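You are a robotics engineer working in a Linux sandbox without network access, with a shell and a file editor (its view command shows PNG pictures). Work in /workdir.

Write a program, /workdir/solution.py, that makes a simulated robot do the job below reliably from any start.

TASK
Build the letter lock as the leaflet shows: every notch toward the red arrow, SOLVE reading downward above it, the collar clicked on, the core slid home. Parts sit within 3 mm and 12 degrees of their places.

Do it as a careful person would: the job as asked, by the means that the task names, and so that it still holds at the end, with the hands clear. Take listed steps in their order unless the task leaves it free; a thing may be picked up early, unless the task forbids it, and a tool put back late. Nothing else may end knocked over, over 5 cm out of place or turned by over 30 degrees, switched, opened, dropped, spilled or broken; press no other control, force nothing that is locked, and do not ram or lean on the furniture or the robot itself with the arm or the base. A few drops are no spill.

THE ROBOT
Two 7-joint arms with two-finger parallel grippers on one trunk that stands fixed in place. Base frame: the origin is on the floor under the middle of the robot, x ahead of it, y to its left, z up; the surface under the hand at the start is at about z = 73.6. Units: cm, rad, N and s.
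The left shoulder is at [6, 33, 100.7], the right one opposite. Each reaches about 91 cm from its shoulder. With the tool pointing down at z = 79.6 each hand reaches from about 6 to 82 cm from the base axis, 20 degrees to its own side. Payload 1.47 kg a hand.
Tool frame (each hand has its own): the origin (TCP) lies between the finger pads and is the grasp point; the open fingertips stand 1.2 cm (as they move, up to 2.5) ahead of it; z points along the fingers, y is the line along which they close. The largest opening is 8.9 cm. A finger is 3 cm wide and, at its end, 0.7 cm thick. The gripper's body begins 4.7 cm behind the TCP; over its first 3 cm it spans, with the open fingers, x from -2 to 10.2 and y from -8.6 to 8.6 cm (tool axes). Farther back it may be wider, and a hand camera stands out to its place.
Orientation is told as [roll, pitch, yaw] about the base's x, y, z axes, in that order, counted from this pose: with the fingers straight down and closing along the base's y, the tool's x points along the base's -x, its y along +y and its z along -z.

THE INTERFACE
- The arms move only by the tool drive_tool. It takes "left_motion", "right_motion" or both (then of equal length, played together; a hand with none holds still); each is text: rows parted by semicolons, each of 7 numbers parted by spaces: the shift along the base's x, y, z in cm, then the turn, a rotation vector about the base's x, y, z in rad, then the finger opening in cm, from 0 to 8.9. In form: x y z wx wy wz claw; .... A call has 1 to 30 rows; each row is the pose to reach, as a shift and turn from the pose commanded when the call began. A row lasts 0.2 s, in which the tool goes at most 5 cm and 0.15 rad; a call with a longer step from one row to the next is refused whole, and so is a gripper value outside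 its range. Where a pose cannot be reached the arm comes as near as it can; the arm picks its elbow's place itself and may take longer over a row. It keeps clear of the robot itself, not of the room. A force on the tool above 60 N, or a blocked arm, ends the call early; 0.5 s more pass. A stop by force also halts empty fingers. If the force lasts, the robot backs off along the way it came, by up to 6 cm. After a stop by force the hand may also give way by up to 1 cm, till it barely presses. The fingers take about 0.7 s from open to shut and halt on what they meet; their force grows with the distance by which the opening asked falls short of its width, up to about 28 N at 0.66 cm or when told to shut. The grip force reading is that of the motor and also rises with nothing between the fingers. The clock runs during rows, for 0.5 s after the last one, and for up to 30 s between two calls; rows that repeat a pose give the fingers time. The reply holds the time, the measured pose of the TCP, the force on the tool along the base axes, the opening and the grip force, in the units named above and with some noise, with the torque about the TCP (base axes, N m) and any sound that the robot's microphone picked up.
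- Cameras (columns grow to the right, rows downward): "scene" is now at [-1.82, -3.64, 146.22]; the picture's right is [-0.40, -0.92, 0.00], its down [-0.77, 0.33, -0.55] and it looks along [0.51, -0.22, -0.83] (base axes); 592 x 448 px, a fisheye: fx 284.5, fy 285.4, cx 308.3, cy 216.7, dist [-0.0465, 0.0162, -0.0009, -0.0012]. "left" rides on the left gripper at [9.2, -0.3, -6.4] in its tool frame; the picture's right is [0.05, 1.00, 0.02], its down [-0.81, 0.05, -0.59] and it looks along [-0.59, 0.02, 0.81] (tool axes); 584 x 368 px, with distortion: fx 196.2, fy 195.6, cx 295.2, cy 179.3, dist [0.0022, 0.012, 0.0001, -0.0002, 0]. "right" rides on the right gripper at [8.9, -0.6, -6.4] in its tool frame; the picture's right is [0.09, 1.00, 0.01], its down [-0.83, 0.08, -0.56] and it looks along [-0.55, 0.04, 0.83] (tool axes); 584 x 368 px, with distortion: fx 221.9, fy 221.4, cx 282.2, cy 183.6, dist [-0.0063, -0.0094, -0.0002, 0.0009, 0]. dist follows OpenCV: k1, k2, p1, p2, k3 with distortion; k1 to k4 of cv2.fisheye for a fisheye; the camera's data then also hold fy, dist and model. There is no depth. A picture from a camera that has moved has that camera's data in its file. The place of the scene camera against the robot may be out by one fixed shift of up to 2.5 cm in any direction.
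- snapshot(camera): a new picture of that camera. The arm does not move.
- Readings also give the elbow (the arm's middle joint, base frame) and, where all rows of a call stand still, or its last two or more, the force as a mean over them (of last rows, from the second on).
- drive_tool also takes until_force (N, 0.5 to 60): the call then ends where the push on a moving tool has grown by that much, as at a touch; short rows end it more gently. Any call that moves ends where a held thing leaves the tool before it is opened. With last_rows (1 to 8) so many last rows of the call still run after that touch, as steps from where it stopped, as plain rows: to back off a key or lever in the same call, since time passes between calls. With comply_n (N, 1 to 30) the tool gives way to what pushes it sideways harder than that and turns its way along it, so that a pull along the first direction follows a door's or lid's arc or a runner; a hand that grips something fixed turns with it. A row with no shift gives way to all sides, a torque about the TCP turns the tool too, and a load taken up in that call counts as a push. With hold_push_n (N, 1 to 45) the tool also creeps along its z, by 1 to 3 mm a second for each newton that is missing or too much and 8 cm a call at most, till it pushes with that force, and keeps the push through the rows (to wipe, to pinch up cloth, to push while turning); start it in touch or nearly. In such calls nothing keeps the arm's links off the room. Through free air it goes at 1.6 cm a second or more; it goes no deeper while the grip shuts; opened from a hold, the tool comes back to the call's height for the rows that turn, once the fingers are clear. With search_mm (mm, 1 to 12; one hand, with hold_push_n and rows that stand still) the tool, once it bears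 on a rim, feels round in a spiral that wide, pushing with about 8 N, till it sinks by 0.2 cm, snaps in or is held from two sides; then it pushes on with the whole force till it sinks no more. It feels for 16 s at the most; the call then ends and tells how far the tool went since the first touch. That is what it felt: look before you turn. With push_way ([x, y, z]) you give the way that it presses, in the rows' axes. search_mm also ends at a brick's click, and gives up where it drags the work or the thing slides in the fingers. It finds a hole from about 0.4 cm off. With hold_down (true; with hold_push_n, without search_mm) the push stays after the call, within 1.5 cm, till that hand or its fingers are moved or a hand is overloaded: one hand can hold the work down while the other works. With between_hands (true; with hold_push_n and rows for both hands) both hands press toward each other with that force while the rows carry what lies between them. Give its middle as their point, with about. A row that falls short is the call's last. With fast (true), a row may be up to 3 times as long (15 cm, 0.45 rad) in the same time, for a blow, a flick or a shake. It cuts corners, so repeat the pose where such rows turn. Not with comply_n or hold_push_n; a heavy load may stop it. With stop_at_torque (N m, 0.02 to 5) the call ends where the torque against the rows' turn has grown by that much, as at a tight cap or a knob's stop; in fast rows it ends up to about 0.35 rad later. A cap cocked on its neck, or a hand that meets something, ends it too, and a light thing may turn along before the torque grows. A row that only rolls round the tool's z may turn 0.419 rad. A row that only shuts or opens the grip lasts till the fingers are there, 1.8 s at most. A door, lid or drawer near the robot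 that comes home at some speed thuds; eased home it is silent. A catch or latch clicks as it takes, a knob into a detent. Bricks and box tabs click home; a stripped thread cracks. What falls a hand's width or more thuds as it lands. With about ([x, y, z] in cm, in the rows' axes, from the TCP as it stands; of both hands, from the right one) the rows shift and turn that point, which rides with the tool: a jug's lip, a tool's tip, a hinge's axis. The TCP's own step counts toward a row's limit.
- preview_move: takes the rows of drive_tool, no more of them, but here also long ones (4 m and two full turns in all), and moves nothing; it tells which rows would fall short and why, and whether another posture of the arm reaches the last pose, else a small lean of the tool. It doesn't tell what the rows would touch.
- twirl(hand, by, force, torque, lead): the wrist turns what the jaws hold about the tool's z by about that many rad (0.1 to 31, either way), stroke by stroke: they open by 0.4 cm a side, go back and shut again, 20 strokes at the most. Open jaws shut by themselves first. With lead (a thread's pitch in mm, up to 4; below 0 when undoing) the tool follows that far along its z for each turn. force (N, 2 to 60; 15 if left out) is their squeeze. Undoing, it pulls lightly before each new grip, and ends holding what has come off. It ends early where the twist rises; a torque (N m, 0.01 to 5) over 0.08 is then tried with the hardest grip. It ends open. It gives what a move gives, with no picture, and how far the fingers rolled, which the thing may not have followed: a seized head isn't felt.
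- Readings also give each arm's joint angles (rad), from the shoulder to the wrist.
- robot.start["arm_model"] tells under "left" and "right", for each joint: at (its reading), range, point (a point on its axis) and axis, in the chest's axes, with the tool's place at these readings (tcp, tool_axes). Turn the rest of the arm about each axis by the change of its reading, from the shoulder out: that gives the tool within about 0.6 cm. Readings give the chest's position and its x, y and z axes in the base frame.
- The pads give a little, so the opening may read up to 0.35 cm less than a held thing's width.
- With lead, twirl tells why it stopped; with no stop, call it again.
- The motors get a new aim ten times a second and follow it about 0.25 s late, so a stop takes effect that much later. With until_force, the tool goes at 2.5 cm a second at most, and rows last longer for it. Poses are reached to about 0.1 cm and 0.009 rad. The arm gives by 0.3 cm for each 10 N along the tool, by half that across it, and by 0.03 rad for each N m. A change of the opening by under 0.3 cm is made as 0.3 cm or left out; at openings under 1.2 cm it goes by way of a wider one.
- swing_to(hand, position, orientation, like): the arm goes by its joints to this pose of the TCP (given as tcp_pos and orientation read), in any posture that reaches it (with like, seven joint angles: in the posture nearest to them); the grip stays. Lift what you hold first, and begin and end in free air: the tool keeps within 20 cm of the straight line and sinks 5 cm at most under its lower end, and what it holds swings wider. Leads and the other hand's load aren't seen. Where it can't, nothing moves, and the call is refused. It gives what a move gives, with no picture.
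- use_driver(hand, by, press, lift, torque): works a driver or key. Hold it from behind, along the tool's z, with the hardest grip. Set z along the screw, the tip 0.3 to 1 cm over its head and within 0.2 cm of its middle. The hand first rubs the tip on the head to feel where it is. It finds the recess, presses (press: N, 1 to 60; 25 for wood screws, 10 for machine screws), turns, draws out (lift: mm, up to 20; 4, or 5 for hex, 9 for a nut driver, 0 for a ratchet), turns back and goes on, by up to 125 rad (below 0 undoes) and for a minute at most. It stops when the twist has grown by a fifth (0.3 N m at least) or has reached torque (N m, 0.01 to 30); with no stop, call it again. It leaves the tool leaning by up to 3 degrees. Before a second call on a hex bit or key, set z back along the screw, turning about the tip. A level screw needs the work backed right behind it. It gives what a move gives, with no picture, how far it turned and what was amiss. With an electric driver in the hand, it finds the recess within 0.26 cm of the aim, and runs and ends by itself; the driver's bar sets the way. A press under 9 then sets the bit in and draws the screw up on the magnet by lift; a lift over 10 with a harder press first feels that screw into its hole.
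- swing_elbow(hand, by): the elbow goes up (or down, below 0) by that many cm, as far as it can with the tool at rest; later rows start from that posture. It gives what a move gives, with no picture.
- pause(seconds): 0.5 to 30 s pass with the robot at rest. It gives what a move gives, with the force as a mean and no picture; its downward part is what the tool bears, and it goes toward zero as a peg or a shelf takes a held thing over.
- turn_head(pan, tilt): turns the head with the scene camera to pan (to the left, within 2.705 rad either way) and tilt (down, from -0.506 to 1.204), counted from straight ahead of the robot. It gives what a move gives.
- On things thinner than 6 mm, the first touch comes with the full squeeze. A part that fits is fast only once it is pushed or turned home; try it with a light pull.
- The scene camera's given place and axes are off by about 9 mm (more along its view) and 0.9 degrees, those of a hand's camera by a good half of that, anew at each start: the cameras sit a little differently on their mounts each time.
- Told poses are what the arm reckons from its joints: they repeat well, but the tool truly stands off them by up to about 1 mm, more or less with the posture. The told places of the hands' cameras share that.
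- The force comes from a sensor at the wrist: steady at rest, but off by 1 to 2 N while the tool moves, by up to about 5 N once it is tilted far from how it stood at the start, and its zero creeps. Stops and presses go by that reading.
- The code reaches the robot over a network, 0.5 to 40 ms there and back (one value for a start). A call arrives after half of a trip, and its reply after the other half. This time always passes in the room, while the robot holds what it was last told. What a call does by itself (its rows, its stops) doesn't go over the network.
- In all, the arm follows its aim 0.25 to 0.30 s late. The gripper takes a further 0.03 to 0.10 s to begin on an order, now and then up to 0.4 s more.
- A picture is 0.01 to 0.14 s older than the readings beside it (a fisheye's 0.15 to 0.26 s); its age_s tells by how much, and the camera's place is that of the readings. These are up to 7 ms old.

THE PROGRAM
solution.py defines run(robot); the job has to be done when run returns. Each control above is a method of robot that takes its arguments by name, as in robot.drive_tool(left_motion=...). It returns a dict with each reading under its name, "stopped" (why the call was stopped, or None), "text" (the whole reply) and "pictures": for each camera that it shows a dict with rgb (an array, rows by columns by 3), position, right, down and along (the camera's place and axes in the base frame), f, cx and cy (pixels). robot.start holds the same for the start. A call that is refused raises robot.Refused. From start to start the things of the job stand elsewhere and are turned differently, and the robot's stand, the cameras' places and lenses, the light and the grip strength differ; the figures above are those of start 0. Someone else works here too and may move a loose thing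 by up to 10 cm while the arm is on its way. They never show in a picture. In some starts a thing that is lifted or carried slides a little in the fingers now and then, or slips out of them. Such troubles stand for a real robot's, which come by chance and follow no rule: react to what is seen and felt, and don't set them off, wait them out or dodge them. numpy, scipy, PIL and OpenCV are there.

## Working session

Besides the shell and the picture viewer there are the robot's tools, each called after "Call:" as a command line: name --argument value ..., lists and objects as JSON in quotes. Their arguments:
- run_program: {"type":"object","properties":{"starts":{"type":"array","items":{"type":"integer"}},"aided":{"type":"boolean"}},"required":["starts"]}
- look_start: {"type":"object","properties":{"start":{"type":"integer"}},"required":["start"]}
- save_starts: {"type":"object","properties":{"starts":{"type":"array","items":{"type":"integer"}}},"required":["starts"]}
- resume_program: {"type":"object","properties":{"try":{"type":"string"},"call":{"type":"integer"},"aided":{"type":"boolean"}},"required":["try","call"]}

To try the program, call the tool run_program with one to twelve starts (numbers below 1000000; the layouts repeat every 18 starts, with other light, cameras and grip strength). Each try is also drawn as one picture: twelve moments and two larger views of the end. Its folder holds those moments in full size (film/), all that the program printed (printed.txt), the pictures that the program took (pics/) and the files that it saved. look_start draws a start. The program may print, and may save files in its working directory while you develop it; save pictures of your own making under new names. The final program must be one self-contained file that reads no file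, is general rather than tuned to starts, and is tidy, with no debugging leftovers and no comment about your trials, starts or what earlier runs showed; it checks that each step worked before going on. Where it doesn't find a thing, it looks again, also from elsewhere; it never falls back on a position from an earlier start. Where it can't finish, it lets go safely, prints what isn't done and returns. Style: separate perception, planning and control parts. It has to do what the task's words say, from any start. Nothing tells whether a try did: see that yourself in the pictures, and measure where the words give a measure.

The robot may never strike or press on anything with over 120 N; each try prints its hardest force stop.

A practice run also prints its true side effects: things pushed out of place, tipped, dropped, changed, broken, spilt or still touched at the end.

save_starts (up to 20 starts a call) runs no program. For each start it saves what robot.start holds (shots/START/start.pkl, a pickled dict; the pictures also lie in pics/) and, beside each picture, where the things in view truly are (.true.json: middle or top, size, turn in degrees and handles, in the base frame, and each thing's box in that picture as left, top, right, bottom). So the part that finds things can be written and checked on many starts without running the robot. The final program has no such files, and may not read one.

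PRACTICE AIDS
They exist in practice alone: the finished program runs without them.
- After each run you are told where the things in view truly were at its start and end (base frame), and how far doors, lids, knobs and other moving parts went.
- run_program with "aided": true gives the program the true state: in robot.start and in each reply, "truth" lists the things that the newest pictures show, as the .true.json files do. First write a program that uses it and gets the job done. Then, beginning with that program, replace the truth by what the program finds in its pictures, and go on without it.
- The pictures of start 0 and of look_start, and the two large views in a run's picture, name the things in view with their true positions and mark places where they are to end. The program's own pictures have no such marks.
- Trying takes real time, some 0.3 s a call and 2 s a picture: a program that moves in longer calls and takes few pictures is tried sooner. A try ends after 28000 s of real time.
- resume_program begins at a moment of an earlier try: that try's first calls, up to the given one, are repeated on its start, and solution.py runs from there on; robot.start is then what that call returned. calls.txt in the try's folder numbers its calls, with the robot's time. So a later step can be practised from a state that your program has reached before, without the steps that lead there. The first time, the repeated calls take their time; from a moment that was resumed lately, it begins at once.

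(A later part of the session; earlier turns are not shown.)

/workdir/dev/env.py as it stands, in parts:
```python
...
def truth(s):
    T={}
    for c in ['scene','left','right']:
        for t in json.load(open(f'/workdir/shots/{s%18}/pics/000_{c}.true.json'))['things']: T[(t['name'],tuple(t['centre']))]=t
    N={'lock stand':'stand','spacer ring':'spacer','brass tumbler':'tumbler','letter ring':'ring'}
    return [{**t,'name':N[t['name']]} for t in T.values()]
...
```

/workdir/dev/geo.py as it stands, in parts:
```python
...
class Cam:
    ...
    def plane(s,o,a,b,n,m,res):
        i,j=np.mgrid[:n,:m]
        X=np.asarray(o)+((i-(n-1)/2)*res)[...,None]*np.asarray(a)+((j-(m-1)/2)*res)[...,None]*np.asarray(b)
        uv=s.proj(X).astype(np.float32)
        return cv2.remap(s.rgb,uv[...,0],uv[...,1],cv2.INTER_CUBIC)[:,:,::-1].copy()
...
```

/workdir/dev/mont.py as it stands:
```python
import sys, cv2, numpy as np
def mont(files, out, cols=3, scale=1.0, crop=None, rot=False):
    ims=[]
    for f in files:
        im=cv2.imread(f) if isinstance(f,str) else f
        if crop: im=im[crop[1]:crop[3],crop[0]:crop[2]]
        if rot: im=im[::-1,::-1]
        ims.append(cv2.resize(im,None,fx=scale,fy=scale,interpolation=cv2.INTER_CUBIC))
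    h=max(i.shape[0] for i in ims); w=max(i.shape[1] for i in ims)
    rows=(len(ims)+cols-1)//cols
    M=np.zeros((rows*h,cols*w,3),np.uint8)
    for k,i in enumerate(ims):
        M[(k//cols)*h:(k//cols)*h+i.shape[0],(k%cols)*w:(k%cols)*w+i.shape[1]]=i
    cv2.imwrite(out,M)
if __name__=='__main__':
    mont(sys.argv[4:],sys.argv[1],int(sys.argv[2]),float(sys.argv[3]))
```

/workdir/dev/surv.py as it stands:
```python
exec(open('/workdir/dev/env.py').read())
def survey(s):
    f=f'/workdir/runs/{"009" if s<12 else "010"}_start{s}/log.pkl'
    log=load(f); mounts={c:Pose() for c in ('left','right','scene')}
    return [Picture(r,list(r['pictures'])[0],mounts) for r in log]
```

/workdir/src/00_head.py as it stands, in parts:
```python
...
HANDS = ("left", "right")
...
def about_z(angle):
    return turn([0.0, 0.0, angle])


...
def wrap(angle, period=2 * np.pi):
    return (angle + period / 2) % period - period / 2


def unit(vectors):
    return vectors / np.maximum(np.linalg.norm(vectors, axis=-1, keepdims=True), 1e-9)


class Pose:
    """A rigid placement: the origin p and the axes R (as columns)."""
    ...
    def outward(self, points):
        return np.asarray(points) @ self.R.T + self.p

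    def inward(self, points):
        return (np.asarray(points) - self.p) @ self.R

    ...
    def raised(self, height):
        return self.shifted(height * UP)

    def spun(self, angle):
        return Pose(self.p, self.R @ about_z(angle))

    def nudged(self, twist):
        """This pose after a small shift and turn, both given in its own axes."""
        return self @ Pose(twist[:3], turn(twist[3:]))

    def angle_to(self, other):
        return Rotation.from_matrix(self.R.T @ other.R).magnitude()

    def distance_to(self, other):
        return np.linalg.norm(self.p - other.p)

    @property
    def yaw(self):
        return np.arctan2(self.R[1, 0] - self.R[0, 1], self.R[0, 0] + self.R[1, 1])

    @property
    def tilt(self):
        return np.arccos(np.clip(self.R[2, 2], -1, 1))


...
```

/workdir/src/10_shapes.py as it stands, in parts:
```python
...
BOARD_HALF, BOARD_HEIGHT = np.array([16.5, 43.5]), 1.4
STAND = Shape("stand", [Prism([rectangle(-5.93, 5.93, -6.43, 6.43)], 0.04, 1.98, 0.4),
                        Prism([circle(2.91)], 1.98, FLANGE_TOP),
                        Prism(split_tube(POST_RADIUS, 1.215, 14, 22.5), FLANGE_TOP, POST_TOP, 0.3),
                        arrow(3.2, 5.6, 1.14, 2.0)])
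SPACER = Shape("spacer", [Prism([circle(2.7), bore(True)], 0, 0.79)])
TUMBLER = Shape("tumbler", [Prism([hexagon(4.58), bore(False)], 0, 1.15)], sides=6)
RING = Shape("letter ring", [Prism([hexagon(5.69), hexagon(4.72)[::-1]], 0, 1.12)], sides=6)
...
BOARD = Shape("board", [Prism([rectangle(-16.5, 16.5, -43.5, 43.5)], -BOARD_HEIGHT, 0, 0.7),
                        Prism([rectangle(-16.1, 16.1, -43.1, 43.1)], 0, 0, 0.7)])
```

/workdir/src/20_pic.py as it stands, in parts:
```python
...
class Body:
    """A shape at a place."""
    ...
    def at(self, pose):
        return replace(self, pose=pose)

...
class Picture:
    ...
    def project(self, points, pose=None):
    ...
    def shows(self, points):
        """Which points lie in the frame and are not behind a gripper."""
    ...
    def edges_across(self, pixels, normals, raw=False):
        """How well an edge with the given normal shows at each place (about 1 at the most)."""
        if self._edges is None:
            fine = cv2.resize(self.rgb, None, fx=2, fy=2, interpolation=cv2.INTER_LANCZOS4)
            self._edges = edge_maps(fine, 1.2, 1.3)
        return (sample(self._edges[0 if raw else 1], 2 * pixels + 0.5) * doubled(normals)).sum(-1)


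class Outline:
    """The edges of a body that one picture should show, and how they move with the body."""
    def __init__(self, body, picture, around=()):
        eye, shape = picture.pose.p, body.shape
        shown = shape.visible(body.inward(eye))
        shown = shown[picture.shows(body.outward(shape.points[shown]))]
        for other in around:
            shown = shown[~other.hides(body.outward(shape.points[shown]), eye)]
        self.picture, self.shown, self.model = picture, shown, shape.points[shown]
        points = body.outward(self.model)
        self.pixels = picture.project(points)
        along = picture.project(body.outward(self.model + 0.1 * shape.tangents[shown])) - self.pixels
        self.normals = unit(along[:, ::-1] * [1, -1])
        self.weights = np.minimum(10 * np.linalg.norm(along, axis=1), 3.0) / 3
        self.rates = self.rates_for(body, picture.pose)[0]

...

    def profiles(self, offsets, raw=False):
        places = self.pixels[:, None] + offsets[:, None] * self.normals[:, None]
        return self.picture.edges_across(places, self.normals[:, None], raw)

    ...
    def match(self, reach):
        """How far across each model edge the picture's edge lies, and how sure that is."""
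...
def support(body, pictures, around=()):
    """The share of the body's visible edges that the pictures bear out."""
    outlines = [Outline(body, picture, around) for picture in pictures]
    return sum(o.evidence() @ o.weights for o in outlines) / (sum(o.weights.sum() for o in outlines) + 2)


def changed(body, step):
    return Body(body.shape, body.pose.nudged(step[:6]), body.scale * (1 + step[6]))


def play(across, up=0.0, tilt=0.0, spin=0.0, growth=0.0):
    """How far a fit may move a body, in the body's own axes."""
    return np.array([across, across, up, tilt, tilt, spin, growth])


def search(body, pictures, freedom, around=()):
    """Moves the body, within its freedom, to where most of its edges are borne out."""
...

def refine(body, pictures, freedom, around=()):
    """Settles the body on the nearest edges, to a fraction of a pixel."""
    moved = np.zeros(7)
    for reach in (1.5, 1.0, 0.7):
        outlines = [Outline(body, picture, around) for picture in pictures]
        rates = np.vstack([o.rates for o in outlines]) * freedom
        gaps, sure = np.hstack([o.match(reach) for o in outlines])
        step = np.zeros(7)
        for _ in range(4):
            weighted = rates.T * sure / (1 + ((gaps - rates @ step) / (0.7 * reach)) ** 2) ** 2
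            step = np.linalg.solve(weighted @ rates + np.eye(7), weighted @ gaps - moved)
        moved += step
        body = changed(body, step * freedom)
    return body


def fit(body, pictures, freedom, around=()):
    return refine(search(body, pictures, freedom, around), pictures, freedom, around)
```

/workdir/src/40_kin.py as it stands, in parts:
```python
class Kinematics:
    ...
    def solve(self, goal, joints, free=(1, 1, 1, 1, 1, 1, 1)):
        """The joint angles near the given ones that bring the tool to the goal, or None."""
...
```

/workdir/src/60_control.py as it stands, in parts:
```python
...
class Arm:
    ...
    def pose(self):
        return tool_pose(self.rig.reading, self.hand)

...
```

View /tmp/a.png

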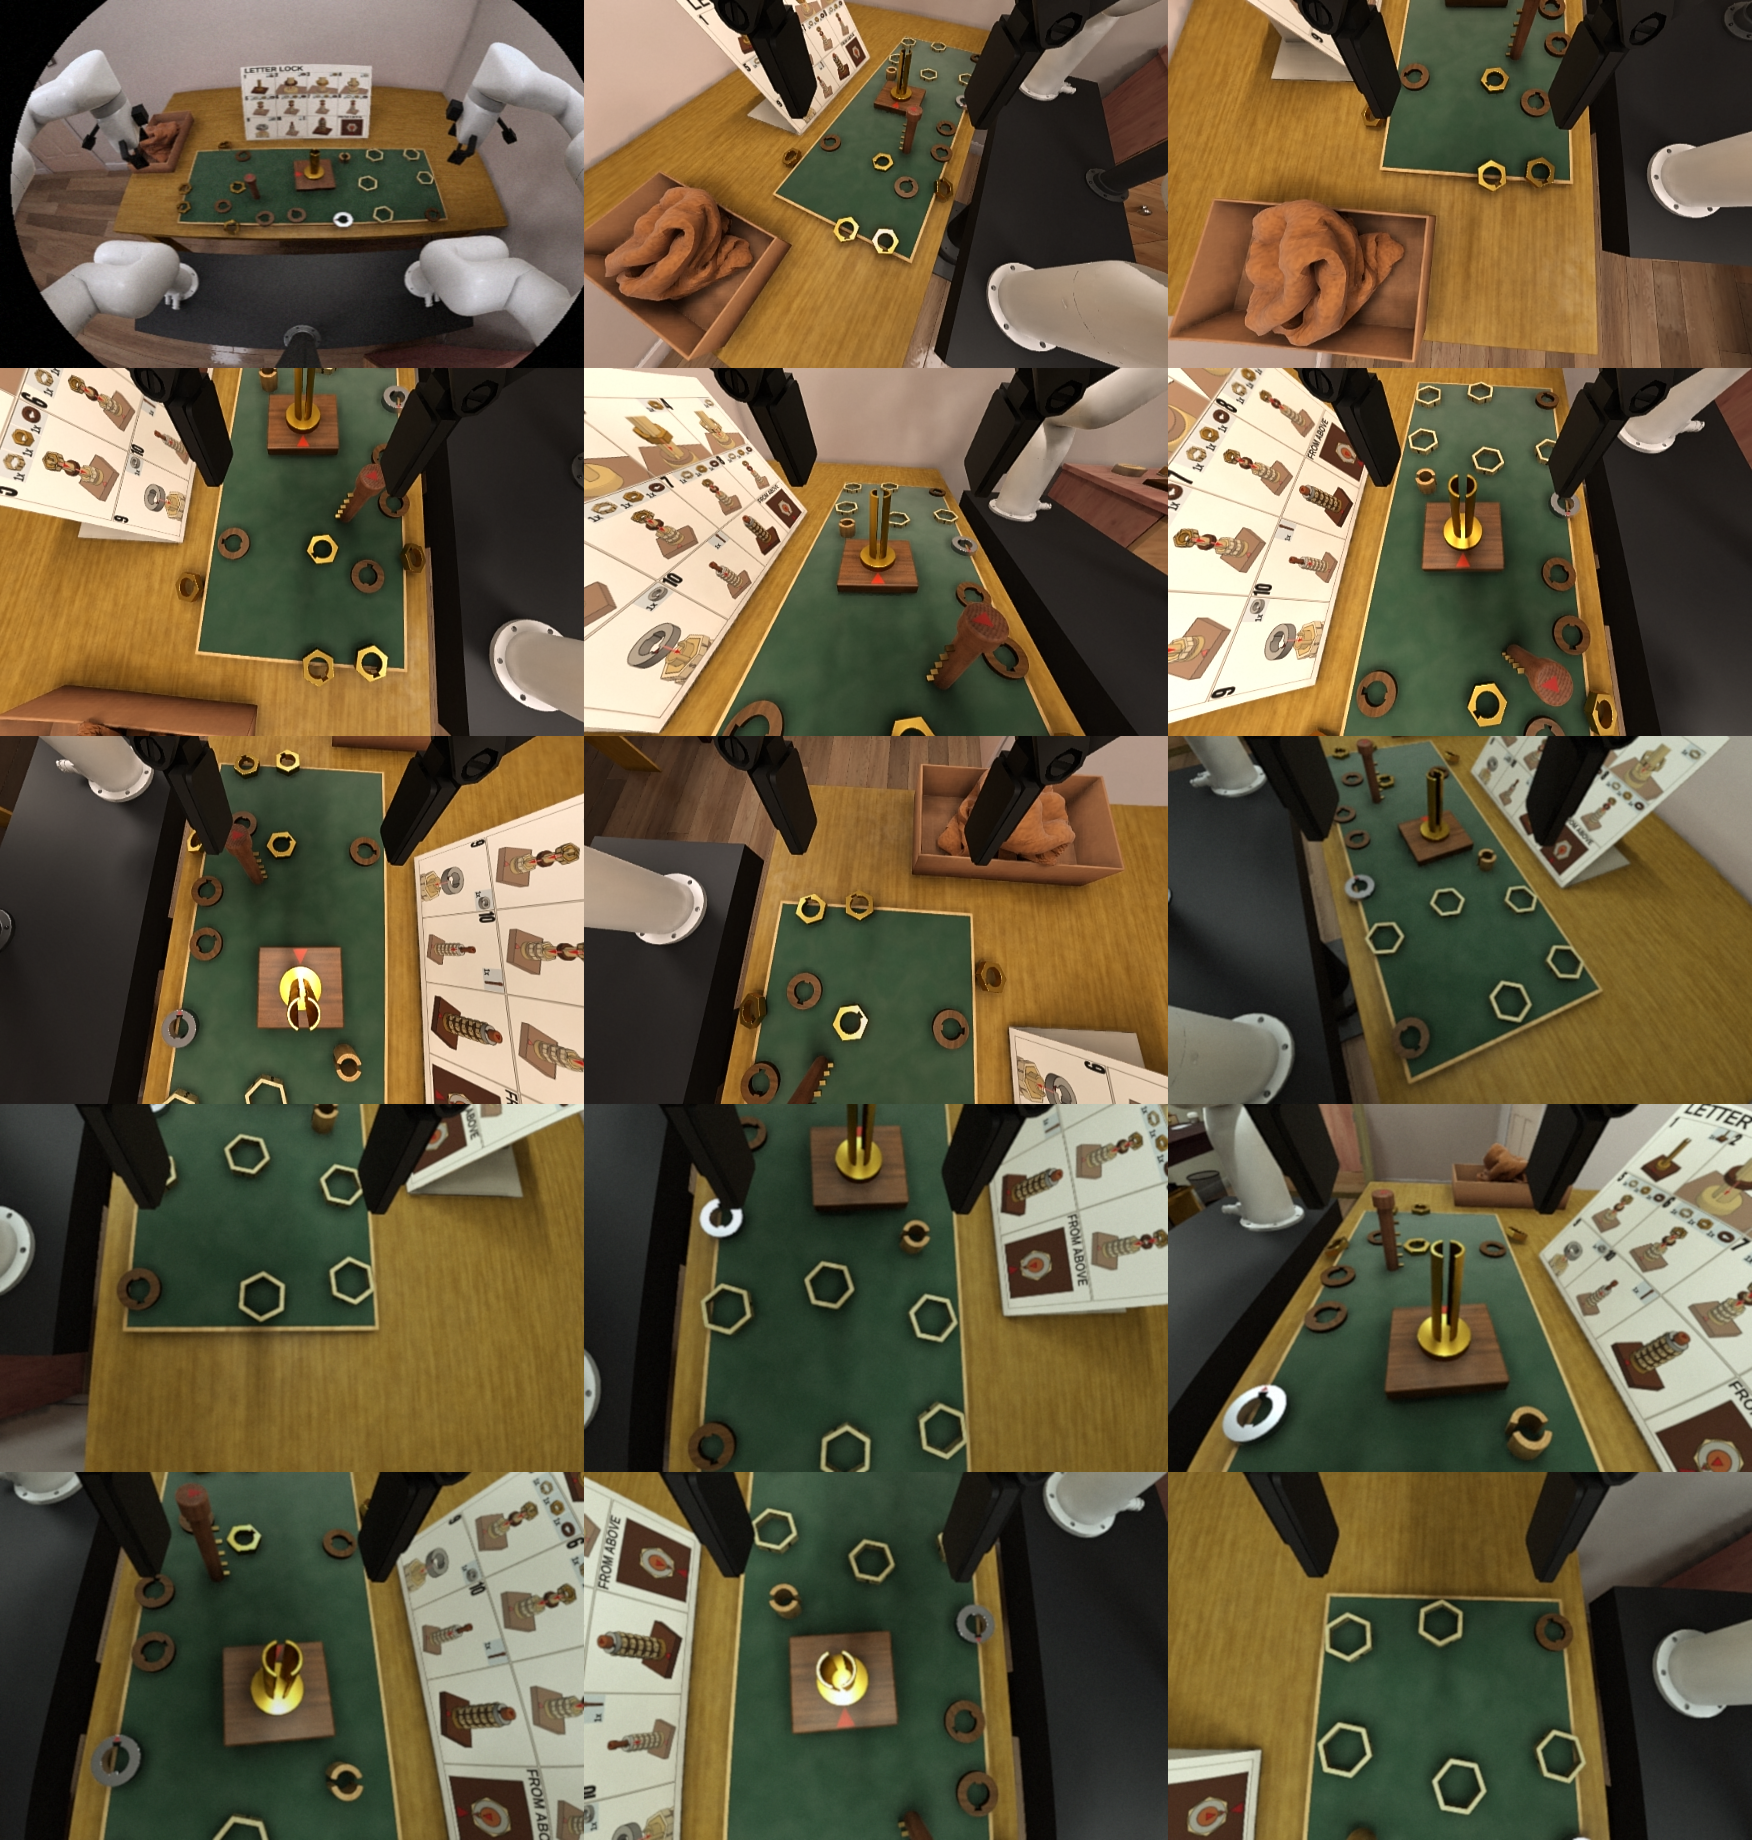

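```bash
cd /workdir && cat > src/25_plan_view.py <<'EOF'
class PlanView:
    """The pictures laid onto a piece of a plane: x runs down the rows, y along the columns."""

    def __init__(self, pictures, plane, half, per_cm):
        self.plane, self.per_cm, self.half = plane, per_cm, np.ceil(half)
        x, y = (np.arange(-h, h) + 0.5 for h in self.half)
        grid = plane.outward(np.stack(np.meshgrid(x, y, [0.0], indexing="ij"), -1)[:, :, 0])
        self.size, self.layers = (len(x) * per_cm, len(y) * per_cm), []
        for picture in pictures:
            rays = picture.pose.p - grid
            detail = np.maximum(rays @ plane.R[:, 2], 0) / np.linalg.norm(rays, axis=-1) ** 3
            weight = 1000 * detail * picture.shows(grid)
            if weight.any():
                pixels = self.enlarged(np.clip(picture.project(grid), -1e4, 1e4))
                image = cv2.remap(picture.rgb, pixels, None, cv2.INTER_CUBIC, borderMode=cv2.BORDER_REPLICATE)
                self.layers.append((np.maximum(image, 0), self.enlarged(weight)[..., None]))

    def enlarged(self, coarse):
        return cv2.resize(coarse.astype(np.float32), self.size[::-1])

    def blend(self, feature):
        """The mean of a feature over the pictures, where near and square-on ones count most."""
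        total, weights = 0 * feature(np.ones((*self.size, 3), np.float32)), 1e-3
        for image, weight in self.layers:
            total, weights = total + weight * feature(image), weights + weight
        return total / weights

    def pose_at(self, cell, spin=0.0):
        return self.plane @ Pose([*((np.array(cell) + 0.5) / self.per_cm - self.half), 0], about_z(spin))


EOF
cat > /tmp/a.py <<'EOF'
exec(open('/workdir/dev/surv.py').read())
ims=[]
for s in range(18):
    P=survey(s)
    v=PlanView(P[2:],Pose([56,0,75.4]),(42,75),4)
    im=v.blend(lambda i:i)[::-1,::-1,::-1].clip(0,255).astype(np.uint8).copy()
    cv2.putText(im,str(s),(5,25),0,0.9,(255,255,255),2); ims.append(im)
mont(ims,'/tmp/a.png',3)
EOF
time python3 /tmp/a.py
```

```text
real	0m6.345s
user	0m6.437s
sys	0m0.502s
```

View /tmp/a.png

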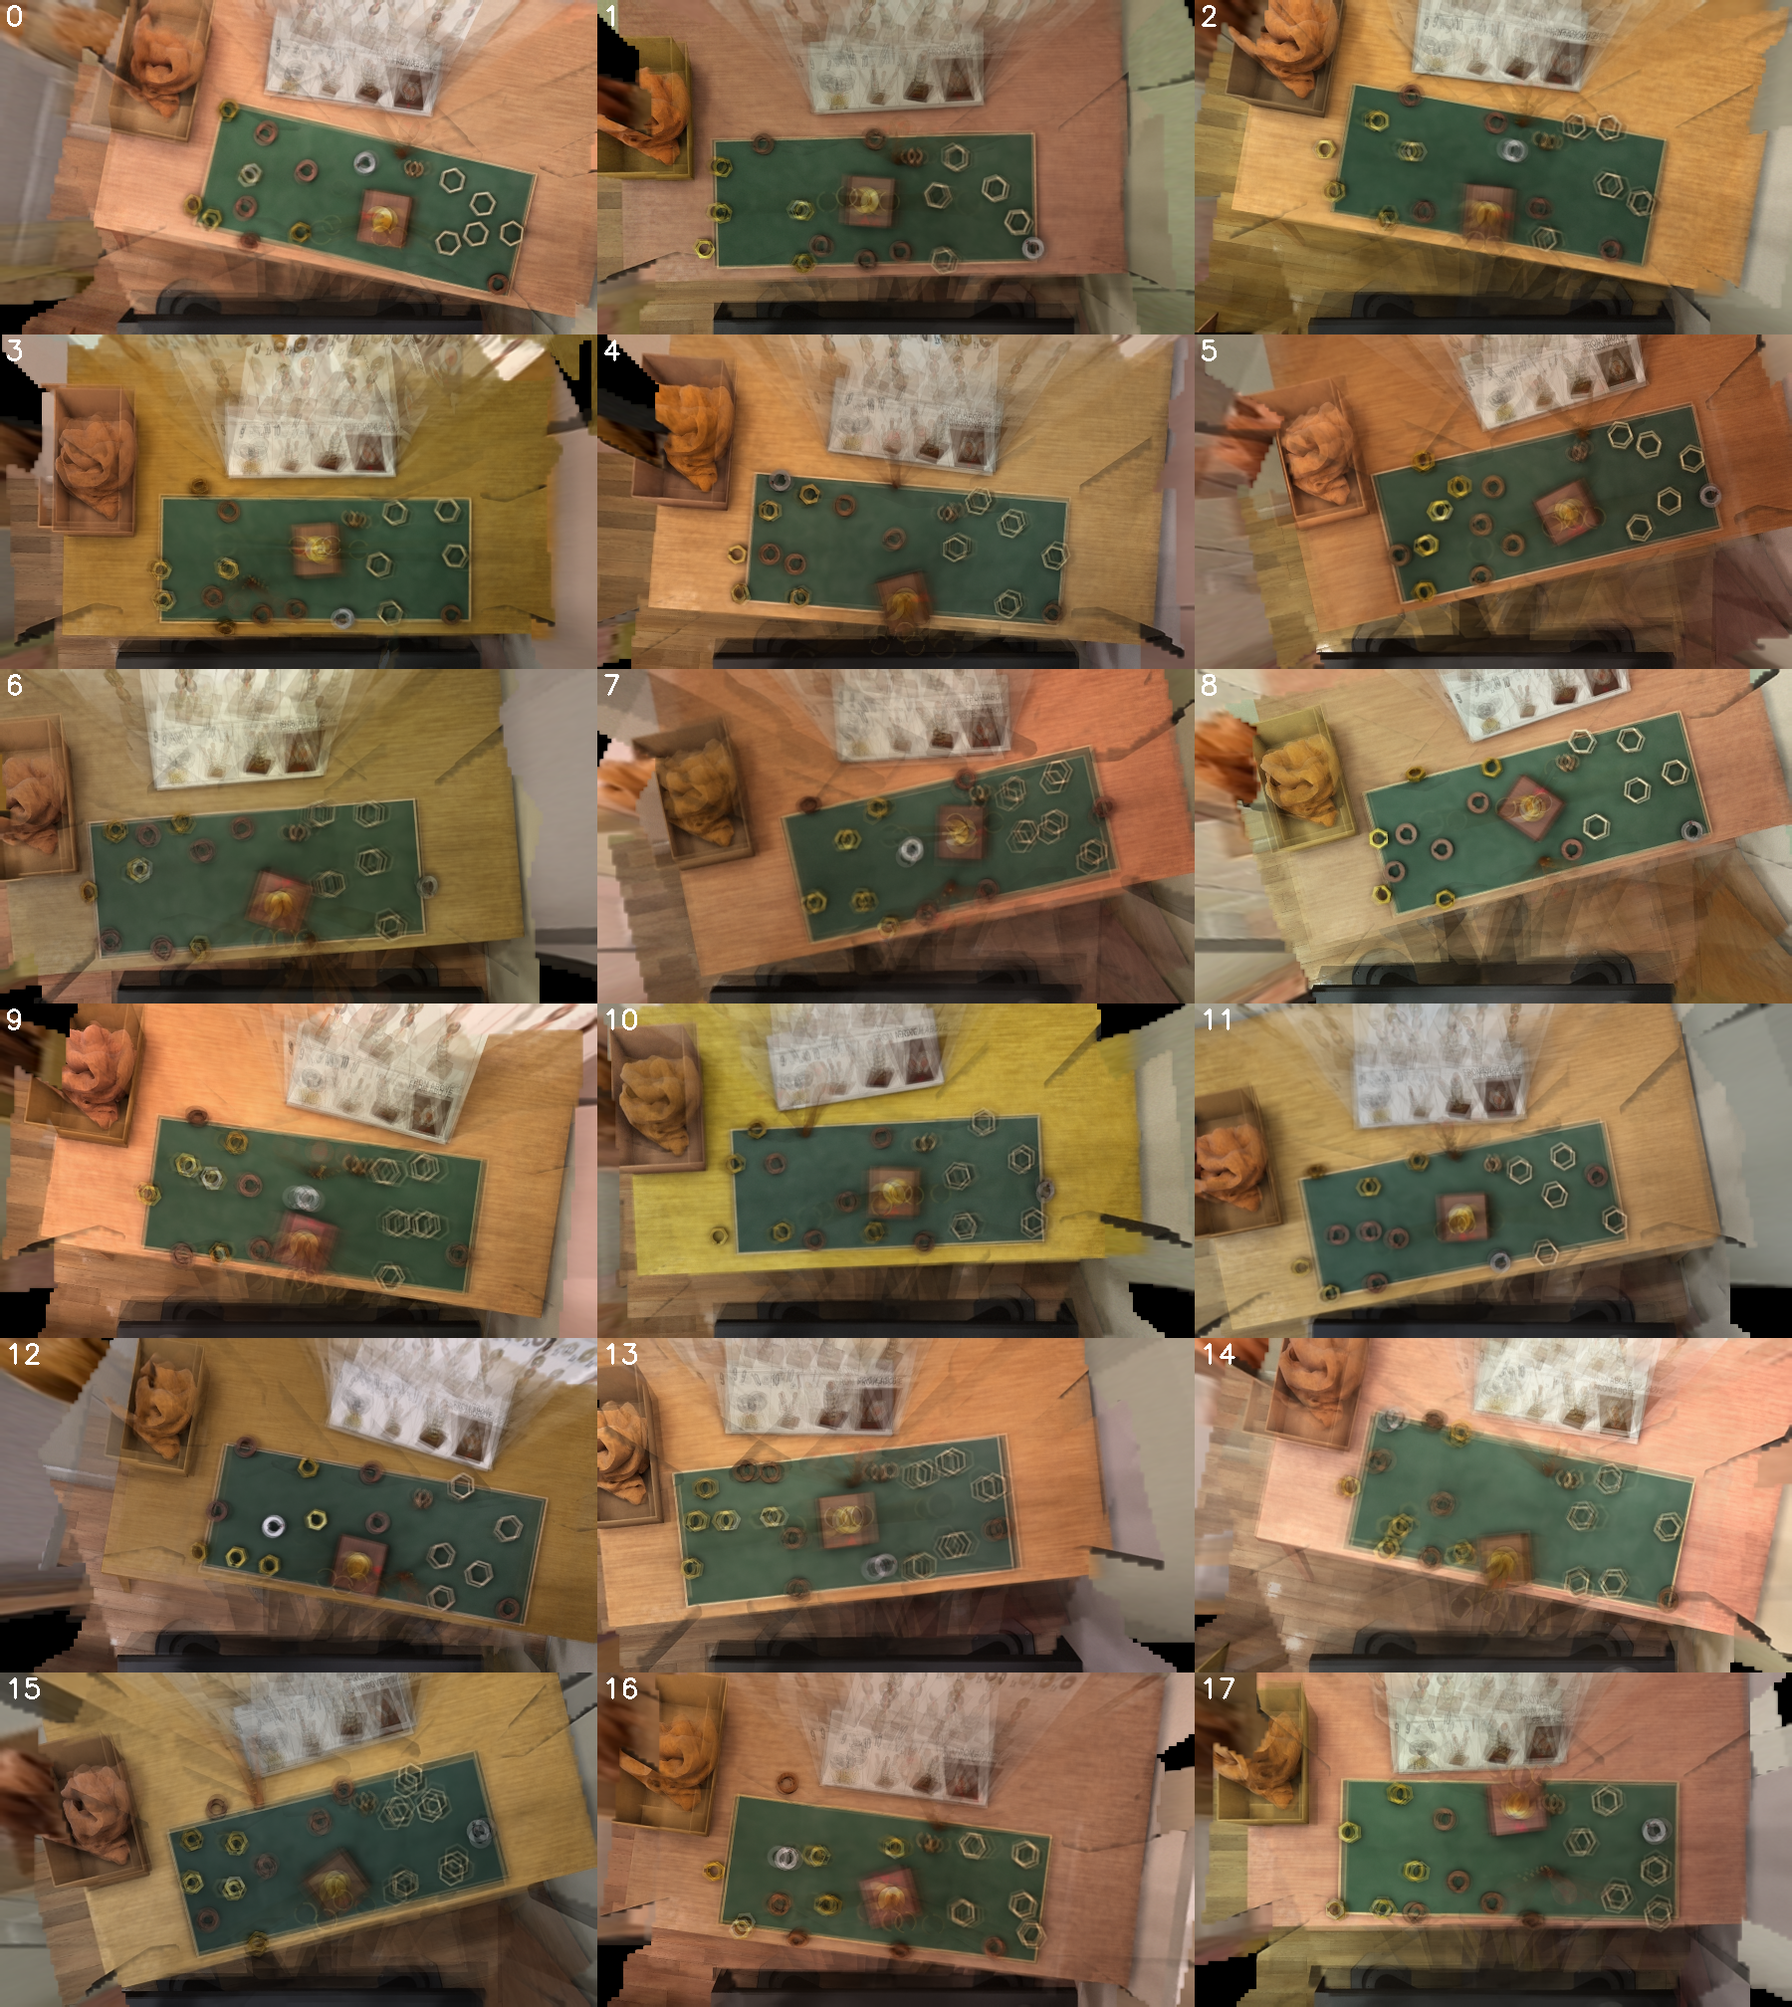

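```bash
cd /workdir && python3 - <<'EOF'
import re
f='/workdir/src/20_pic.py'; s=open(f).read()
old=s[s.index('def refine('):s.index('def fit(')]
new='''def robust_step(rates, gaps, sure, reach, moved):
    """The step that best closes the gaps, heedless of outliers and loath to stray far."""
    step = np.zeros(len(moved))
    for _ in range(4):
        weighted = rates.T * sure / (1 + ((gaps - rates @ step) / (0.7 * reach)) ** 2) ** 2
        step = np.linalg.solve(weighted @ rates + np.eye(len(moved)), weighted @ gaps - moved)
    return step


def refine(body, pictures, freedom, around=()):
    """Settles the body on the nearest edges, to a fraction of a pixel."""
    moved = np.zeros(7)
    for reach in (1.5, 1.0, 0.7):
        outlines = [Outline(body, picture, around) for picture in pictures]
        rates = np.vstack([o.rates for o in outlines]) * freedom
        step = robust_step(rates, *np.hstack([o.match(reach) for o in outlines]), reach, moved)
        moved += step
        body = changed(body, step * freedom)
    return body


'''
s=s.replace(old,new)
old=s[s.index('        self.picture, self.shown, self.model'):s.index('    def profiles(')]
new='''        self.picture, self.model = picture, shape.points[shown]
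        points = body.outward(self.model)
        self.pixels, *beside = picture.project(points + 0.01 * np.eye(4, 3, -1)[:, None])
        along = picture.project(body.outward(self.model + 0.1 * shape.tangents[shown])) - self.pixels
        self.normals = unit(along[:, ::-1] * [1, -1])
        self.weights = np.minimum(10 * np.linalg.norm(along, axis=1), 3.0) / 3
        self.points, self.pull = points, (100 * (beside - self.pixels) * self.normals).sum(-1).T
        self.rates = self.rates_about(body.pose)

    def rates_about(self, frame):
        """Pixels moved across each edge per unit of the body's shift, turn and growth in this frame."""
        arm, along = frame.inward(self.points), self.pull @ frame.R
        return np.c_[along, np.cross(arm, along), (arm * along).sum(1)]

'''
s=s.replace(old,new)
open(f,'w').write(s)
EOF
cat > src/25_plan_view.py <<'EOF'
class PlanView:
    """The pictures laid onto a piece of a plane: x runs down the rows, y along the columns."""

    def __init__(self, pictures, plane, half, per_cm):
        self.plane, self.per_cm, self.half = plane, per_cm, np.ceil(half)
        x, y = (np.arange(-h, h) + 0.5 for h in self.half)
        grid = plane.outward(np.stack(np.meshgrid(x, y, [0.0], indexing="ij"), -1)[:, :, 0])
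        self.size, self.layers = (len(x) * per_cm, len(y) * per_cm), []
        for picture in pictures:
            rays = picture.pose.p - grid
            detail = np.maximum(rays @ plane.R[:, 2], 0) / np.linalg.norm(rays, axis=-1) ** 3
            weight = 1000 * detail * picture.shows(grid)
            if weight.any():
                pixels = self.enlarged(np.clip(picture.project(grid), -1e4, 1e4))
                image = cv2.remap(picture.rgb, pixels, None, cv2.INTER_CUBIC, borderMode=cv2.BORDER_REPLICATE)
                self.layers.append((np.maximum(image, 0), self.enlarged(weight)[..., None]))

    def enlarged(self, coarse):
        return cv2.resize(coarse.astype(np.float32), self.size[::-1])

    def blend(self, feature):
        """The mean of a feature over the pictures, where near and square-on ones count most."""
        total, weights = 0 * feature(np.ones((*self.size, 3), np.float32)), 1e-3
        for image, weight in self.layers:
            total, weights = total + weight * feature(image), weights + weight
        return total / weights

    def scan(self, image, stencil, spins, count=1):
        """The best places for a stencil, as (score, pose).  stencil(spin) gives points and values."""
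        scores = []
        for spin in spins:
            points, values = stencil(spin)
            cells = np.rint((points @ about_z(spin).T)[:, :2] * self.per_cm).astype(int)
            middle = np.abs(cells).max(0)
            kernel = np.zeros((*(2 * middle + 1), image.shape[2]), np.float32)
            np.add.at(kernel, tuple((cells + middle).T), values)
            scores.append(sum(cv2.filter2D(image[..., i], -1, kernel[..., i], borderType=cv2.BORDER_REPLICATE)
                              for i in range(image.shape[2])))
        scores = np.array(scores)
        best = scores.max(0)
        peaks = np.argwhere(best == cv2.dilate(best, np.ones((3 * self.per_cm,) * 2, np.uint8)))
        peaks = peaks[np.argsort(-best[tuple(peaks.T)])[:count]]
        return [(best[row, column], self.plane @ Pose([*((np.array([row, column]) + 0.5) / self.per_cm - self.half), 0],
                                                      about_z(spins[scores[:, row, column].argmax()])))
                for row, column in peaks]


def greenness(image):
    return np.clip(np.log((image[..., 1:2] + 12) / (image[..., :1] + 12)), -0.4, 0.4)


def blueness(image):
    return np.log(image[..., 2:] + 12)


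def patch_stencil(inner, outer):
    """Weighs a rectangle (x0, x1, y0, y1) against what lies round it within a larger one."""
    x, y = (v.ravel() for v in np.meshgrid(np.arange(*outer[:2], 0.3), np.arange(*outer[2:], 0.3)))
    inside = (x > inner[0]) & (x < inner[1]) & (y > inner[2]) & (y < inner[3])
    return lambda spin: (np.c_[x, y, 0 * x], (inside / inside.sum() - ~inside / (~inside).sum())[:, None])


def nearest(pictures, body, count):
    """The pictures that show the body best."""
    points = body.outward(body.shape.points[::len(body.shape.points) // 25])
    return sorted(pictures, key=lambda picture: -picture.shows(points) @ (
        1 / ((points - picture.pose.p) ** 2).sum(1)))[:count]


def best_of(bodies, pictures, around=()):
    return max(bodies, key=lambda body: support(body, pictures, around))


def find_board(pictures, level):
    """The green board, roughly, if its top lies near this level."""
    view = PlanView(pictures, Pose([52, 0, level]), (50, 90), 1)
    image, found = view.blend(greenness), []
    for scale in (0.9, 0.95, 1.0):
        x, y = BOARD_HALF * scale - 0.4
        stencil = patch_stencil((-x, x, -y, y), (-x - 4, x + 4, -y - 4, y + 4))
        score, pose = view.scan(image, stencil, np.radians(np.arange(-40, 41, 1.5)))[0]
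        found.append((score, Body(BOARD, pose, scale)))
    score, board = max(found, key=lambda entry: entry[0])
    return board if score > 0.15 else None


def find_stand(pictures, board):
    """The stand, roughly: the one large patch on the board that is not green."""
    view = PlanView(pictures, board.pose.raised(1.5), BOARD_HALF * board.scale + 1, 2)
    stencil = patch_stencil((-6, 6, -6, 6), (-8.5, 8.5, -8.5, 8.5))
    pose = view.scan(-view.blend(greenness), stencil, np.radians(np.arange(0, 90, 4)))[0][1]
    stand = Body(STAND, pose.raised(-1.5), board.scale)
    trials = []
    for quarter in range(4):
        turned = stand.at(stand.pose.spun(quarter * np.pi / 2))
        fits = [(search(turned, [picture], play(1.3, 1.0, 0.01, 0.12)), picture)
                for picture in nearest(pictures, stand, 4)]
        trials.append((sum(support(body, [picture]) for body, picture in fits), fits[0][0]))
    return max(trials, key=lambda trial: trial[0])[1]


def calibrate(bodies, pictures, reaches):
    """Fits bodies that stand level on the board together with the places of the hand cameras.

    The bodies share their height and scale.  Each picture may be off a little on its own.
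    """
    mounts = pictures[0].mounts
    first_body, first_picture = 14, 14 + 3 * len(bodies)
    freedom = np.r_[np.tile([0.4] * 3 + [0.008] * 3, 2), 1.0, 0.03, np.tile([1.0, 1.0, 0.1], len(bodies)),
                    np.tile([0.03] * 3 + [0.001] * 3, len(pictures))]
    for reach in reaches:
        rates, matches = [], []
        for (i, body), (j, picture) in product(enumerate(bodies), enumerate(pictures)):
            outline = Outline(body, picture)
            if outline.weights.sum() < 25:
                continue
            if reach < 3:
                matches.append(outline.match(reach))
            else:
                found = search(body, [picture], reach * play(0.15, 0.12, 0.001, 0.05 / body.shape.radius))
                pixels = picture.project(found.outward(outline.model))
                matches.append((((pixels - outline.pixels) * outline.normals).sum(1),
                                outline.weights * np.maximum(picture.edges_across(pixels, outline.normals), 0)))
            rows, of_camera = np.zeros((len(outline.model), len(freedom))), -outline.rates_about(picture.pose)[:, :6]
            for start, block in ((6 * HANDS.index(picture.camera), of_camera), (12, outline.rates[:, [2, 6]]),
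                                 (first_body + 3 * i, outline.rates[:, [0, 1, 5]]), (first_picture + 6 * j, of_camera)):
                rows[:, start:start + block.shape[1]] = block
            rates.append(rows * freedom)
        moved = np.zeros(len(freedom))
        moved[:12] = np.concatenate([mounts[hand].twist for hand in HANDS])
        step = freedom * robust_step(np.vstack(rates), *np.hstack(matches), reach, moved / freedom)
        for hand, twist in zip(HANDS, step[:12].reshape(2, 6)):
            mounts[hand] = mounts[hand].nudged(twist)
        bodies = [changed(body, np.array([x, y, step[12], 0, 0, spin, step[13]]))
                  for body, (x, y, spin) in zip(bodies, step[first_body:first_picture].reshape(-1, 3))]
    return bodies


EOF
python3 - <<'EOF'
f='/workdir/src/00_head.py'; s=open(f).read()
s=s.replace('''    @property
    def yaw(self):''','''    @property
    def twist(self):
        return np.r_[self.p, Rotation.from_matrix(self.R).as_rotvec()]

    @property
    def yaw(self):''')
open(f,'w').write(s)
EOF
cat > /tmp/a.py <<'EOF'
exec(open('/workdir/dev/surv.py').read())
for s in map(int,sys.argv[1:]):
    P=survey(s); t0=time.time()
    b0=find_board(P[:1],75.4); P=P[2:]
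    b=find_board(P,75.4); t1=time.time()
    st=find_stand(P,b); t2=time.time()
    st=st.at(Pose([*st.pose.p[:2],b.pose.p[2]],about_z(st.pose.yaw)))
    b2,st=calibrate([b,st],P,(8,4,2,1)); t3=time.time()
    T=[t for t in truth(s) if t['name']=='stand'][0]
    print(s,(b0.pose.p-b2.pose.p)[:2].round(1),(b.pose.p-b2.pose.p).round(1),'st',(st.pose.p-T['centre']+[0,0,T['size'][2]/2]).round(2),np.degrees(wrap(st.pose.yaw-np.radians(T['yaw_deg' if 'yaw_deg' in T else 'yaw']-90))).round(1),'sc %.3f %.3f'%(st.scale,max(T['size'][:2])/13),'sup %.2f %.2f'%(support(b2,P),support(st,P)),np.round([t1-t0,t2-t1,t3-t2],1))
EOF
python3 -c "
exec(open('/workdir/dev/env.py').read()); print(truth(0)[:2])"; python3 /tmp/a.py 0 1 2
```

```text
[{'name': 'stand', 'centre': [43.2, -21.5, 82.1], 'size': [12.6, 11.6, 14.3], 'yaw': 170.0, 'tilt': 0, 'foot_top_z': [75.0, 89.3], 'box': [287, 104, 366, 188]}, {'name': 'spacer', 'centre': [36.8, 12.6, 75.0], 'size': [5.2, 5.2, 0.8], 'yaw': 93.0, 'tilt': 24, 'foot_top_z': [73.3, 76.7], 'box': [487, 114, 515, 143]}]Traceback (most recent call last):
  File "/tmp/a.py", line 6, in <module>
    st=find_stand(P,b); t2=time.time()
  File "/workdir/src/25_plan_view.py", line 97, in find_stand
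    for picture in nearest(pictures, stand, 4)]
                   ~~~~~~~^^^^^^^^^^^^^^^^^^^^
  File "/workdir/src/25_plan_view.py", line 66, in nearest
    return sorted(pictures, key=lambda picture: -picture.shows(points) @ (
           ~~~~~~^^^^^^^^^^^^^^^^^^^^^^^^^^^^^^^^^^^^^^^^^^^^^^^^^^^^^^^^^
        1 / ((points - picture.pose.p) ** 2).sum(1)))[:count]
        ^^^^^^^^^^^^^^^^^^^^^^^^^^^^^^^^^^^^^^^^^^^^^
  File "/workdir/src/25_plan_view.py", line 66, in <lambda>
    return sorted(pictures, key=lambda picture: -picture.shows(points) @ (
                                                ^^^^^^^^^^^^^^^^^^^^^^
TypeError: The numpy boolean negative, the `-` operator, is not supported, use the `~` operator or the logical_not function instead.
```

```bash
cd /workdir && python3 - <<'EOF'
f='/workdir/src/25_plan_view.py'; s=open(f).read()
s=s.replace('''key=lambda picture: -picture.shows(points) @ (
        1 / (''','''key=lambda picture: picture.shows(points) @ (
        -1 / (''')
open(f,'w').write(s)
EOF
export OMP_NUM_THREADS=1 OPENBLAS_NUM_THREADS=1; (python3 /tmp/a.py 0 1 2 3 4 5 6 7 8 > /tmp/o1 2>&1 & python3 /tmp/a.py 9 10 11 12 13 14 15 16 17 > /tmp/o2 2>&1; wait); cat /tmp/o1 /tmp/o2
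```

```text
0 [1.6 0.2] [ 0.6  0.2 -0.1] st [0.19 0.15 0.57] -0.0 sc 0.933 0.969 sup 0.41 0.31 [1.6 0.5 1.5]
1 [-1.2 -2.9] [-0.2 -1.9 -0.5] st [-0.06  0.05  0.27] -0.6 sc 0.970 0.962 sup 0.40 0.43 [1.6 0.4 1.4]
2 [2.  3.1] [-0.   0.1 -1.1] st [-0.02  0.01  0.24] -0.5 sc 0.960 0.946 sup 0.38 0.43 [1.7 0.5 1.4]
3 [1.9 0.6] [-0.1 -1.4 -0.5] st [0.01 0.02 0.15] -0.1 sc 0.950 0.938 sup 0.43 0.47 [1.6 0.5 1.4]
4 [0.5 1.9] [ 0.5  0.9 -0.8] st [0.47 0.19 0.89] -0.2 sc 0.922 0.954 sup 0.34 0.34 [1.7 0.5 1.5]
5 [-0.9  2.5] [ 0.1  0.5 -0. ] st [0.06 0.04 0.19] -0.1 sc 0.999 0.985 sup 0.50 0.44 [1.7 0.5 1.5]
6 [4.9 0.4] [-0.1  1.4 -1.1] st [-0.03 -0.06  0.21] -0.5 sc 0.989 0.977 sup 0.45 0.44 [1.7 0.5 1.4]
7 [-0.5  3.1] [ 0.5  0.1 -0.8] st [ 0.06 -0.01  0.26] 0.1 sc 0.949 0.931 sup 0.43 0.43 [1.7 0.6 1.5]
8 [1.3 1.5] [ 0.3 -0.5  0.6] st [-0.05  0.03  0.24] -0.4 sc 1.007 0.992 sup 0.51 0.41 [1.6 0.5 1.4]
9 [2.1 3.9] [ 0.1  0.9 -1.3] st [ 0.01 -0.02  0.3 ] -0.0 sc 0.991 0.985 sup 0.40 0.42 [1.5 0.5 1.3]
10 [1.2 0.1] [ 0.2 -0.9 -0.7] st [-0.02 -0.04  0.16] -0.6 sc 0.941 0.923 sup 0.47 0.45 [1.6 0.5 1.3]
11 [ 2.2 -0.4] [ 0.2 -0.4  0.4] st [ 0.02 -0.08  0.39] 0.1 sc 0.938 0.938 sup 0.37 0.46 [1.6 0.5 1.4]
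12 [-1.4  0.4] [ 0.6 -0.6  0.2] st [ 0.23 -0.09  0.66] 0.4 sc 0.943 0.985 sup 0.39 0.29 [1.5 0.5 1.4]
13 [-0.5 -4.8] [ 0.5 -0.8 -1.3] st [-0.02 -0.01  0.96] -0.8 sc 0.956 0.992 sup 0.42 0.32 [1.6 0.5 1.4]
14 [ 1.8 -0.9] [-0.2 -0.9 -1. ] st [-0.24 -0.01  0.15] -0.4 sc 1.004 0.985 sup 0.37 0.41 [1.6 0.5 1.4]
15 [ 1.1 -0.3] [ 0.1 -0.3 -1. ] st [-0.16 -0.08  0.35] 0.3 sc 0.969 0.946 sup 0.50 0.37 [1.6 0.5 1.4]
16 [ 2.3 -3.1] [ 0.3 -0.1 -1. ] st [-0.08 -0.03  0.17] -0.2 sc 0.985 0.962 sup 0.49 0.41 [1.6 0.5 1.4]
17 [ 1.9 -1.7] [-0.1 -1.7 -0.6] st [ 0.09 -0.    0.32] -0.4 sc 1.012 1.000 sup 0.41 0.42 [1.5 0.5 1.4]
```

```bash
cd /workdir && cat >> dev/surv.py <<'EOF'
SH={'stand':STAND,'spacer':SPACER,'tumbler':TUMBLER,'ring':RING}
def true_bodies(s):
    T=truth(s); st=[t for t in T if t['name']=='stand'][0]; sc=max(st['size'][:2])/13; z=st['foot_top_z'][0]
    return [Body(SH[t['name']],Pose([*t['centre'][:2],z],about_z(np.radians(t['yaw']-90))),sc) for t in sorted(T,key=lambda t:t['name']!='stand') if t['tilt']<2 and t['centre'][2]>z]
EOF
cat > /tmp/b.py <<'EOF'
exec(open('/workdir/dev/surv.py').read())
for s in map(int,sys.argv[1:]):
    P=survey(s)[2:]
    B0=true_bodies(s); B=calibrate(B0,P,(6,3,2,1,.7))
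    st=B[0]
    b=find_board(P,st.pose.p[2]); b=Body(BOARD,b.pose,st.scale)
    b=fit(b,P,play(1,0,0,0.02))
    # profiles across edges
    out=[]
    for ax,sg in((0,1),(0,-1),(1,1),(1,-1)):
        v=PlanView(P,(b.pose@Pose(np.eye(3)[ax]*sg*BOARD_HALF[ax]*st.scale,about_z(ax*np.pi/2+(sg<0)*np.pi))),(2,BOARD_HALF[1-ax]*.8),20)
        g=np.median(v.blend(lambda i:i[...,:1]),axis=1).ravel(); d=np.diff(g)
        i=np.argmax(d*(np.cumsum(d>d.max()*.5)<6)); out.append((i+1)/20-2)
    print(s,'dz %.2f'%(st.pose.p[2]-B0[0].pose.p[2]),'sc %.3f %.3f'%(st.scale,B0[0].scale),'half',((BOARD_HALF*st.scale+np.reshape(out,(2,2)).mean(1))/st.scale).round(2),'err',np.abs([a.pose.p-c.pose.p for a,c in zip(B,B0)]).max(0)[:2].round(2),'sup',np.round([support(x,nearest(P,x,4)) for x in B],2),P[0].mounts['left'].twist[:3].round(2),P[0].mounts['right'].twist[:3].round(2))
    pickle.dump(({k:m.twist for k,m in P[0].mounts.items()},b.pose.twist,st.pose.twist,st.scale),open(f'/tmp/cal{s}.pkl','wb'))
EOF
cat > dev/par.sh <<'EOF'
#!/bin/bash
export OMP_NUM_THREADS=1 OPENBLAS_NUM_THREADS=1
python3 $1 0 1 2 3 4 5 6 7 8 > /tmp/o1 2>&1 &
python3 $1 9 10 11 12 13 14 15 16 17 > /tmp/o2 2>&1
wait; cat /tmp/o1 /tmp/o2
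EOF
chmod +x dev/par.sh; dev/par.sh /tmp/b.py
```

```text
0 dz 0.12 sc 0.964 0.969 half [16.42 42.54] err [0.09 0.14] sup [0.55 0.68 0.59 0.54 0.61 0.6  0.68 0.69 0.69 0.62 0.69 0.6  0.54 0.67] [-0.42 -0.3  -0.1 ] [ 0.15  0.18 -0.12]
1 dz -0.03 sc 0.961 0.962 half [16.4  42.54] err [0.17 0.17] sup [0.5  0.55 0.64 0.5  0.61 0.68 0.48 0.46 0.66 0.44 0.48 0.71 0.56 0.49 0.64] [ 0.05 -0.3  -0.33] [-0.13 -0.    0.16]
2 dz 0.10 sc 0.945 0.946 half [16.45 42.84] err [0.1  0.07] sup [0.5  0.64 0.51 0.64 0.58 0.62 0.69 0.62 0.53 0.69 0.54 0.63 0.61 0.66 0.61] [0.02 0.03 0.22] [-0.03  0.29  0.18]
3 dz -0.03 sc 0.934 0.938 half [16.42 43.29] err [0.11 0.14] sup [0.52 0.47 0.58 0.59 0.54 0.61 0.61 0.59 0.66 0.44 0.68 0.62 0.53 0.6 ] [ 0.42 -0.4  -0.3 ] [ 0.01 -0.29 -0.89]
4 dz 0.17 sc 0.948 0.954 half [16.47 43.5 ] err [0.05 0.07] sup [0.49 0.67 0.55 0.67 0.64 0.64 0.64 0.6  0.63 0.68 0.59 0.62 0.57 0.66] [-0.13 -0.46  0.55] [-0.72 -0.06 -0.35]
5 dz 0.00 sc 0.982 0.985 half [16.42 42.56] err [0.05 0.09] sup [0.57 0.57 0.54 0.65 0.65 0.65 0.69 0.66 0.47 0.67 0.64 0.62 0.66 0.6  0.68 0.59] [-0.02  0.43  0.63] [-0.19  0.07 -0.63]
6 dz 0.03 sc 0.973 0.977 half [16.4  43.01] err [0.07 0.05] sup [0.53 0.6  0.57 0.6  0.62 0.43 0.68 0.59 0.67 0.62 0.65 0.63 0.6  0.57 0.64] [-0.48 -0.03  0.39] [-0.22  0.29  0.64]
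7 dz 0.13 sc 0.930 0.931 half [16.42 42.61] err [0.13 0.1 ] sup [0.57 0.53 0.57 0.63 0.53 0.46 0.64 0.5  0.6  0.67 0.52 0.53 0.69 0.59 0.64] [0.13 0.17 0.9 ] [0.92 0.67 0.18]
8 dz 0.05 sc 0.986 0.992 half [16.42 42.97] err [0.08 0.1 ] sup [0.54 0.67 0.61 0.57 0.49 0.66 0.63 0.57 0.66 0.68 0.59 0.68 0.57 0.63] [-0.18 -0.13 -0.35] [ 0.38 -0.19 -0.41]
9 dz 0.08 sc 0.983 0.985 half [16.42 42.56] err [0.11 0.07] sup [0.48 0.6  0.51 0.63 0.61 0.61 0.68 0.49 0.52 0.69 0.66 0.65 0.63 0.66 0.68] [ 0.21 -0.28 -0.3 ] [ 0.08 -0.43  0.2 ]
10 dz -0.02 sc 0.924 0.923 half [16.39 42.58] err [0.06 0.09] sup [0.58 0.58 0.6  0.6  0.56 0.59 0.64 0.47 0.57 0.55 0.5  0.63 0.61 0.62 0.66] [-0.    0.03 -0.22] [-0.72 -0.3   0.29]
11 dz 0.06 sc 0.935 0.938 half [16.45 42.51] err [0.08 0.1 ] sup [0.61 0.66 0.63 0.54 0.53 0.72 0.65 0.53 0.62 0.72 0.58 0.66 0.65 0.67] [ 0.09 -0.53 -0.23] [-0.45  0.18 -0.16]
12 dz 0.06 sc 0.980 0.985 half [16.42 42.63] err [0.07 0.05] sup [0.54 0.58 0.58 0.65 0.6  0.61 0.69 0.57 0.66 0.66 0.65 0.67 0.55 0.55 0.65] [ 0.03 -0.01 -0.59] [0.32 0.04 0.5 ]
13 dz 0.15 sc 0.985 0.992 half [16.42 42.26] err [0.14 0.04] sup [0.54 0.63 0.67 0.63 0.59 0.58 0.66 0.63 0.6  0.65 0.6  0.65 0.66 0.62 0.61 0.64] [-0.27  0.68  0.55] [-0.28 -0.72  0.29]
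14 dz 0.06 sc 0.982 0.985 half [16.37 43.86] err [0.12 0.12] sup [0.48 0.62 0.57 0.58 0.58 0.56 0.64 0.64 0.56 0.6  0.57 0.63 0.54 0.67] [-0.37 -0.53  0.73] [-0.31  0.01 -0.54]
15 dz 0.05 sc 0.945 0.946 half [16.42 42.52] err [0.09 0.09] sup [0.53 0.61 0.44 0.67 0.61 0.69 0.61 0.56 0.66 0.58 0.65 0.68 0.63 0.61 0.66] [0.41 0.11 0.11] [0.62 0.23 1.14]
16 dz 0.03 sc 0.957 0.962 half [16.4  42.53] err [0.07 0.11] sup [0.56 0.63 0.64 0.67 0.7  0.55 0.63 0.64 0.69 0.65 0.63 0.64] [-0.17 -0.29 -0.22] [ 0.14  0.02 -0.68]
17 dz 0.11 sc 0.997 1.000 half [16.55 42.55] err [0.1  0.08] sup [0.49 0.58 0.7  0.56 0.64 0.63 0.58 0.58 0.64 0.57 0.67 0.59 0.62 0.63] [0.17 0.13 0.07] [ 0.25 -0.05  1.08]
```

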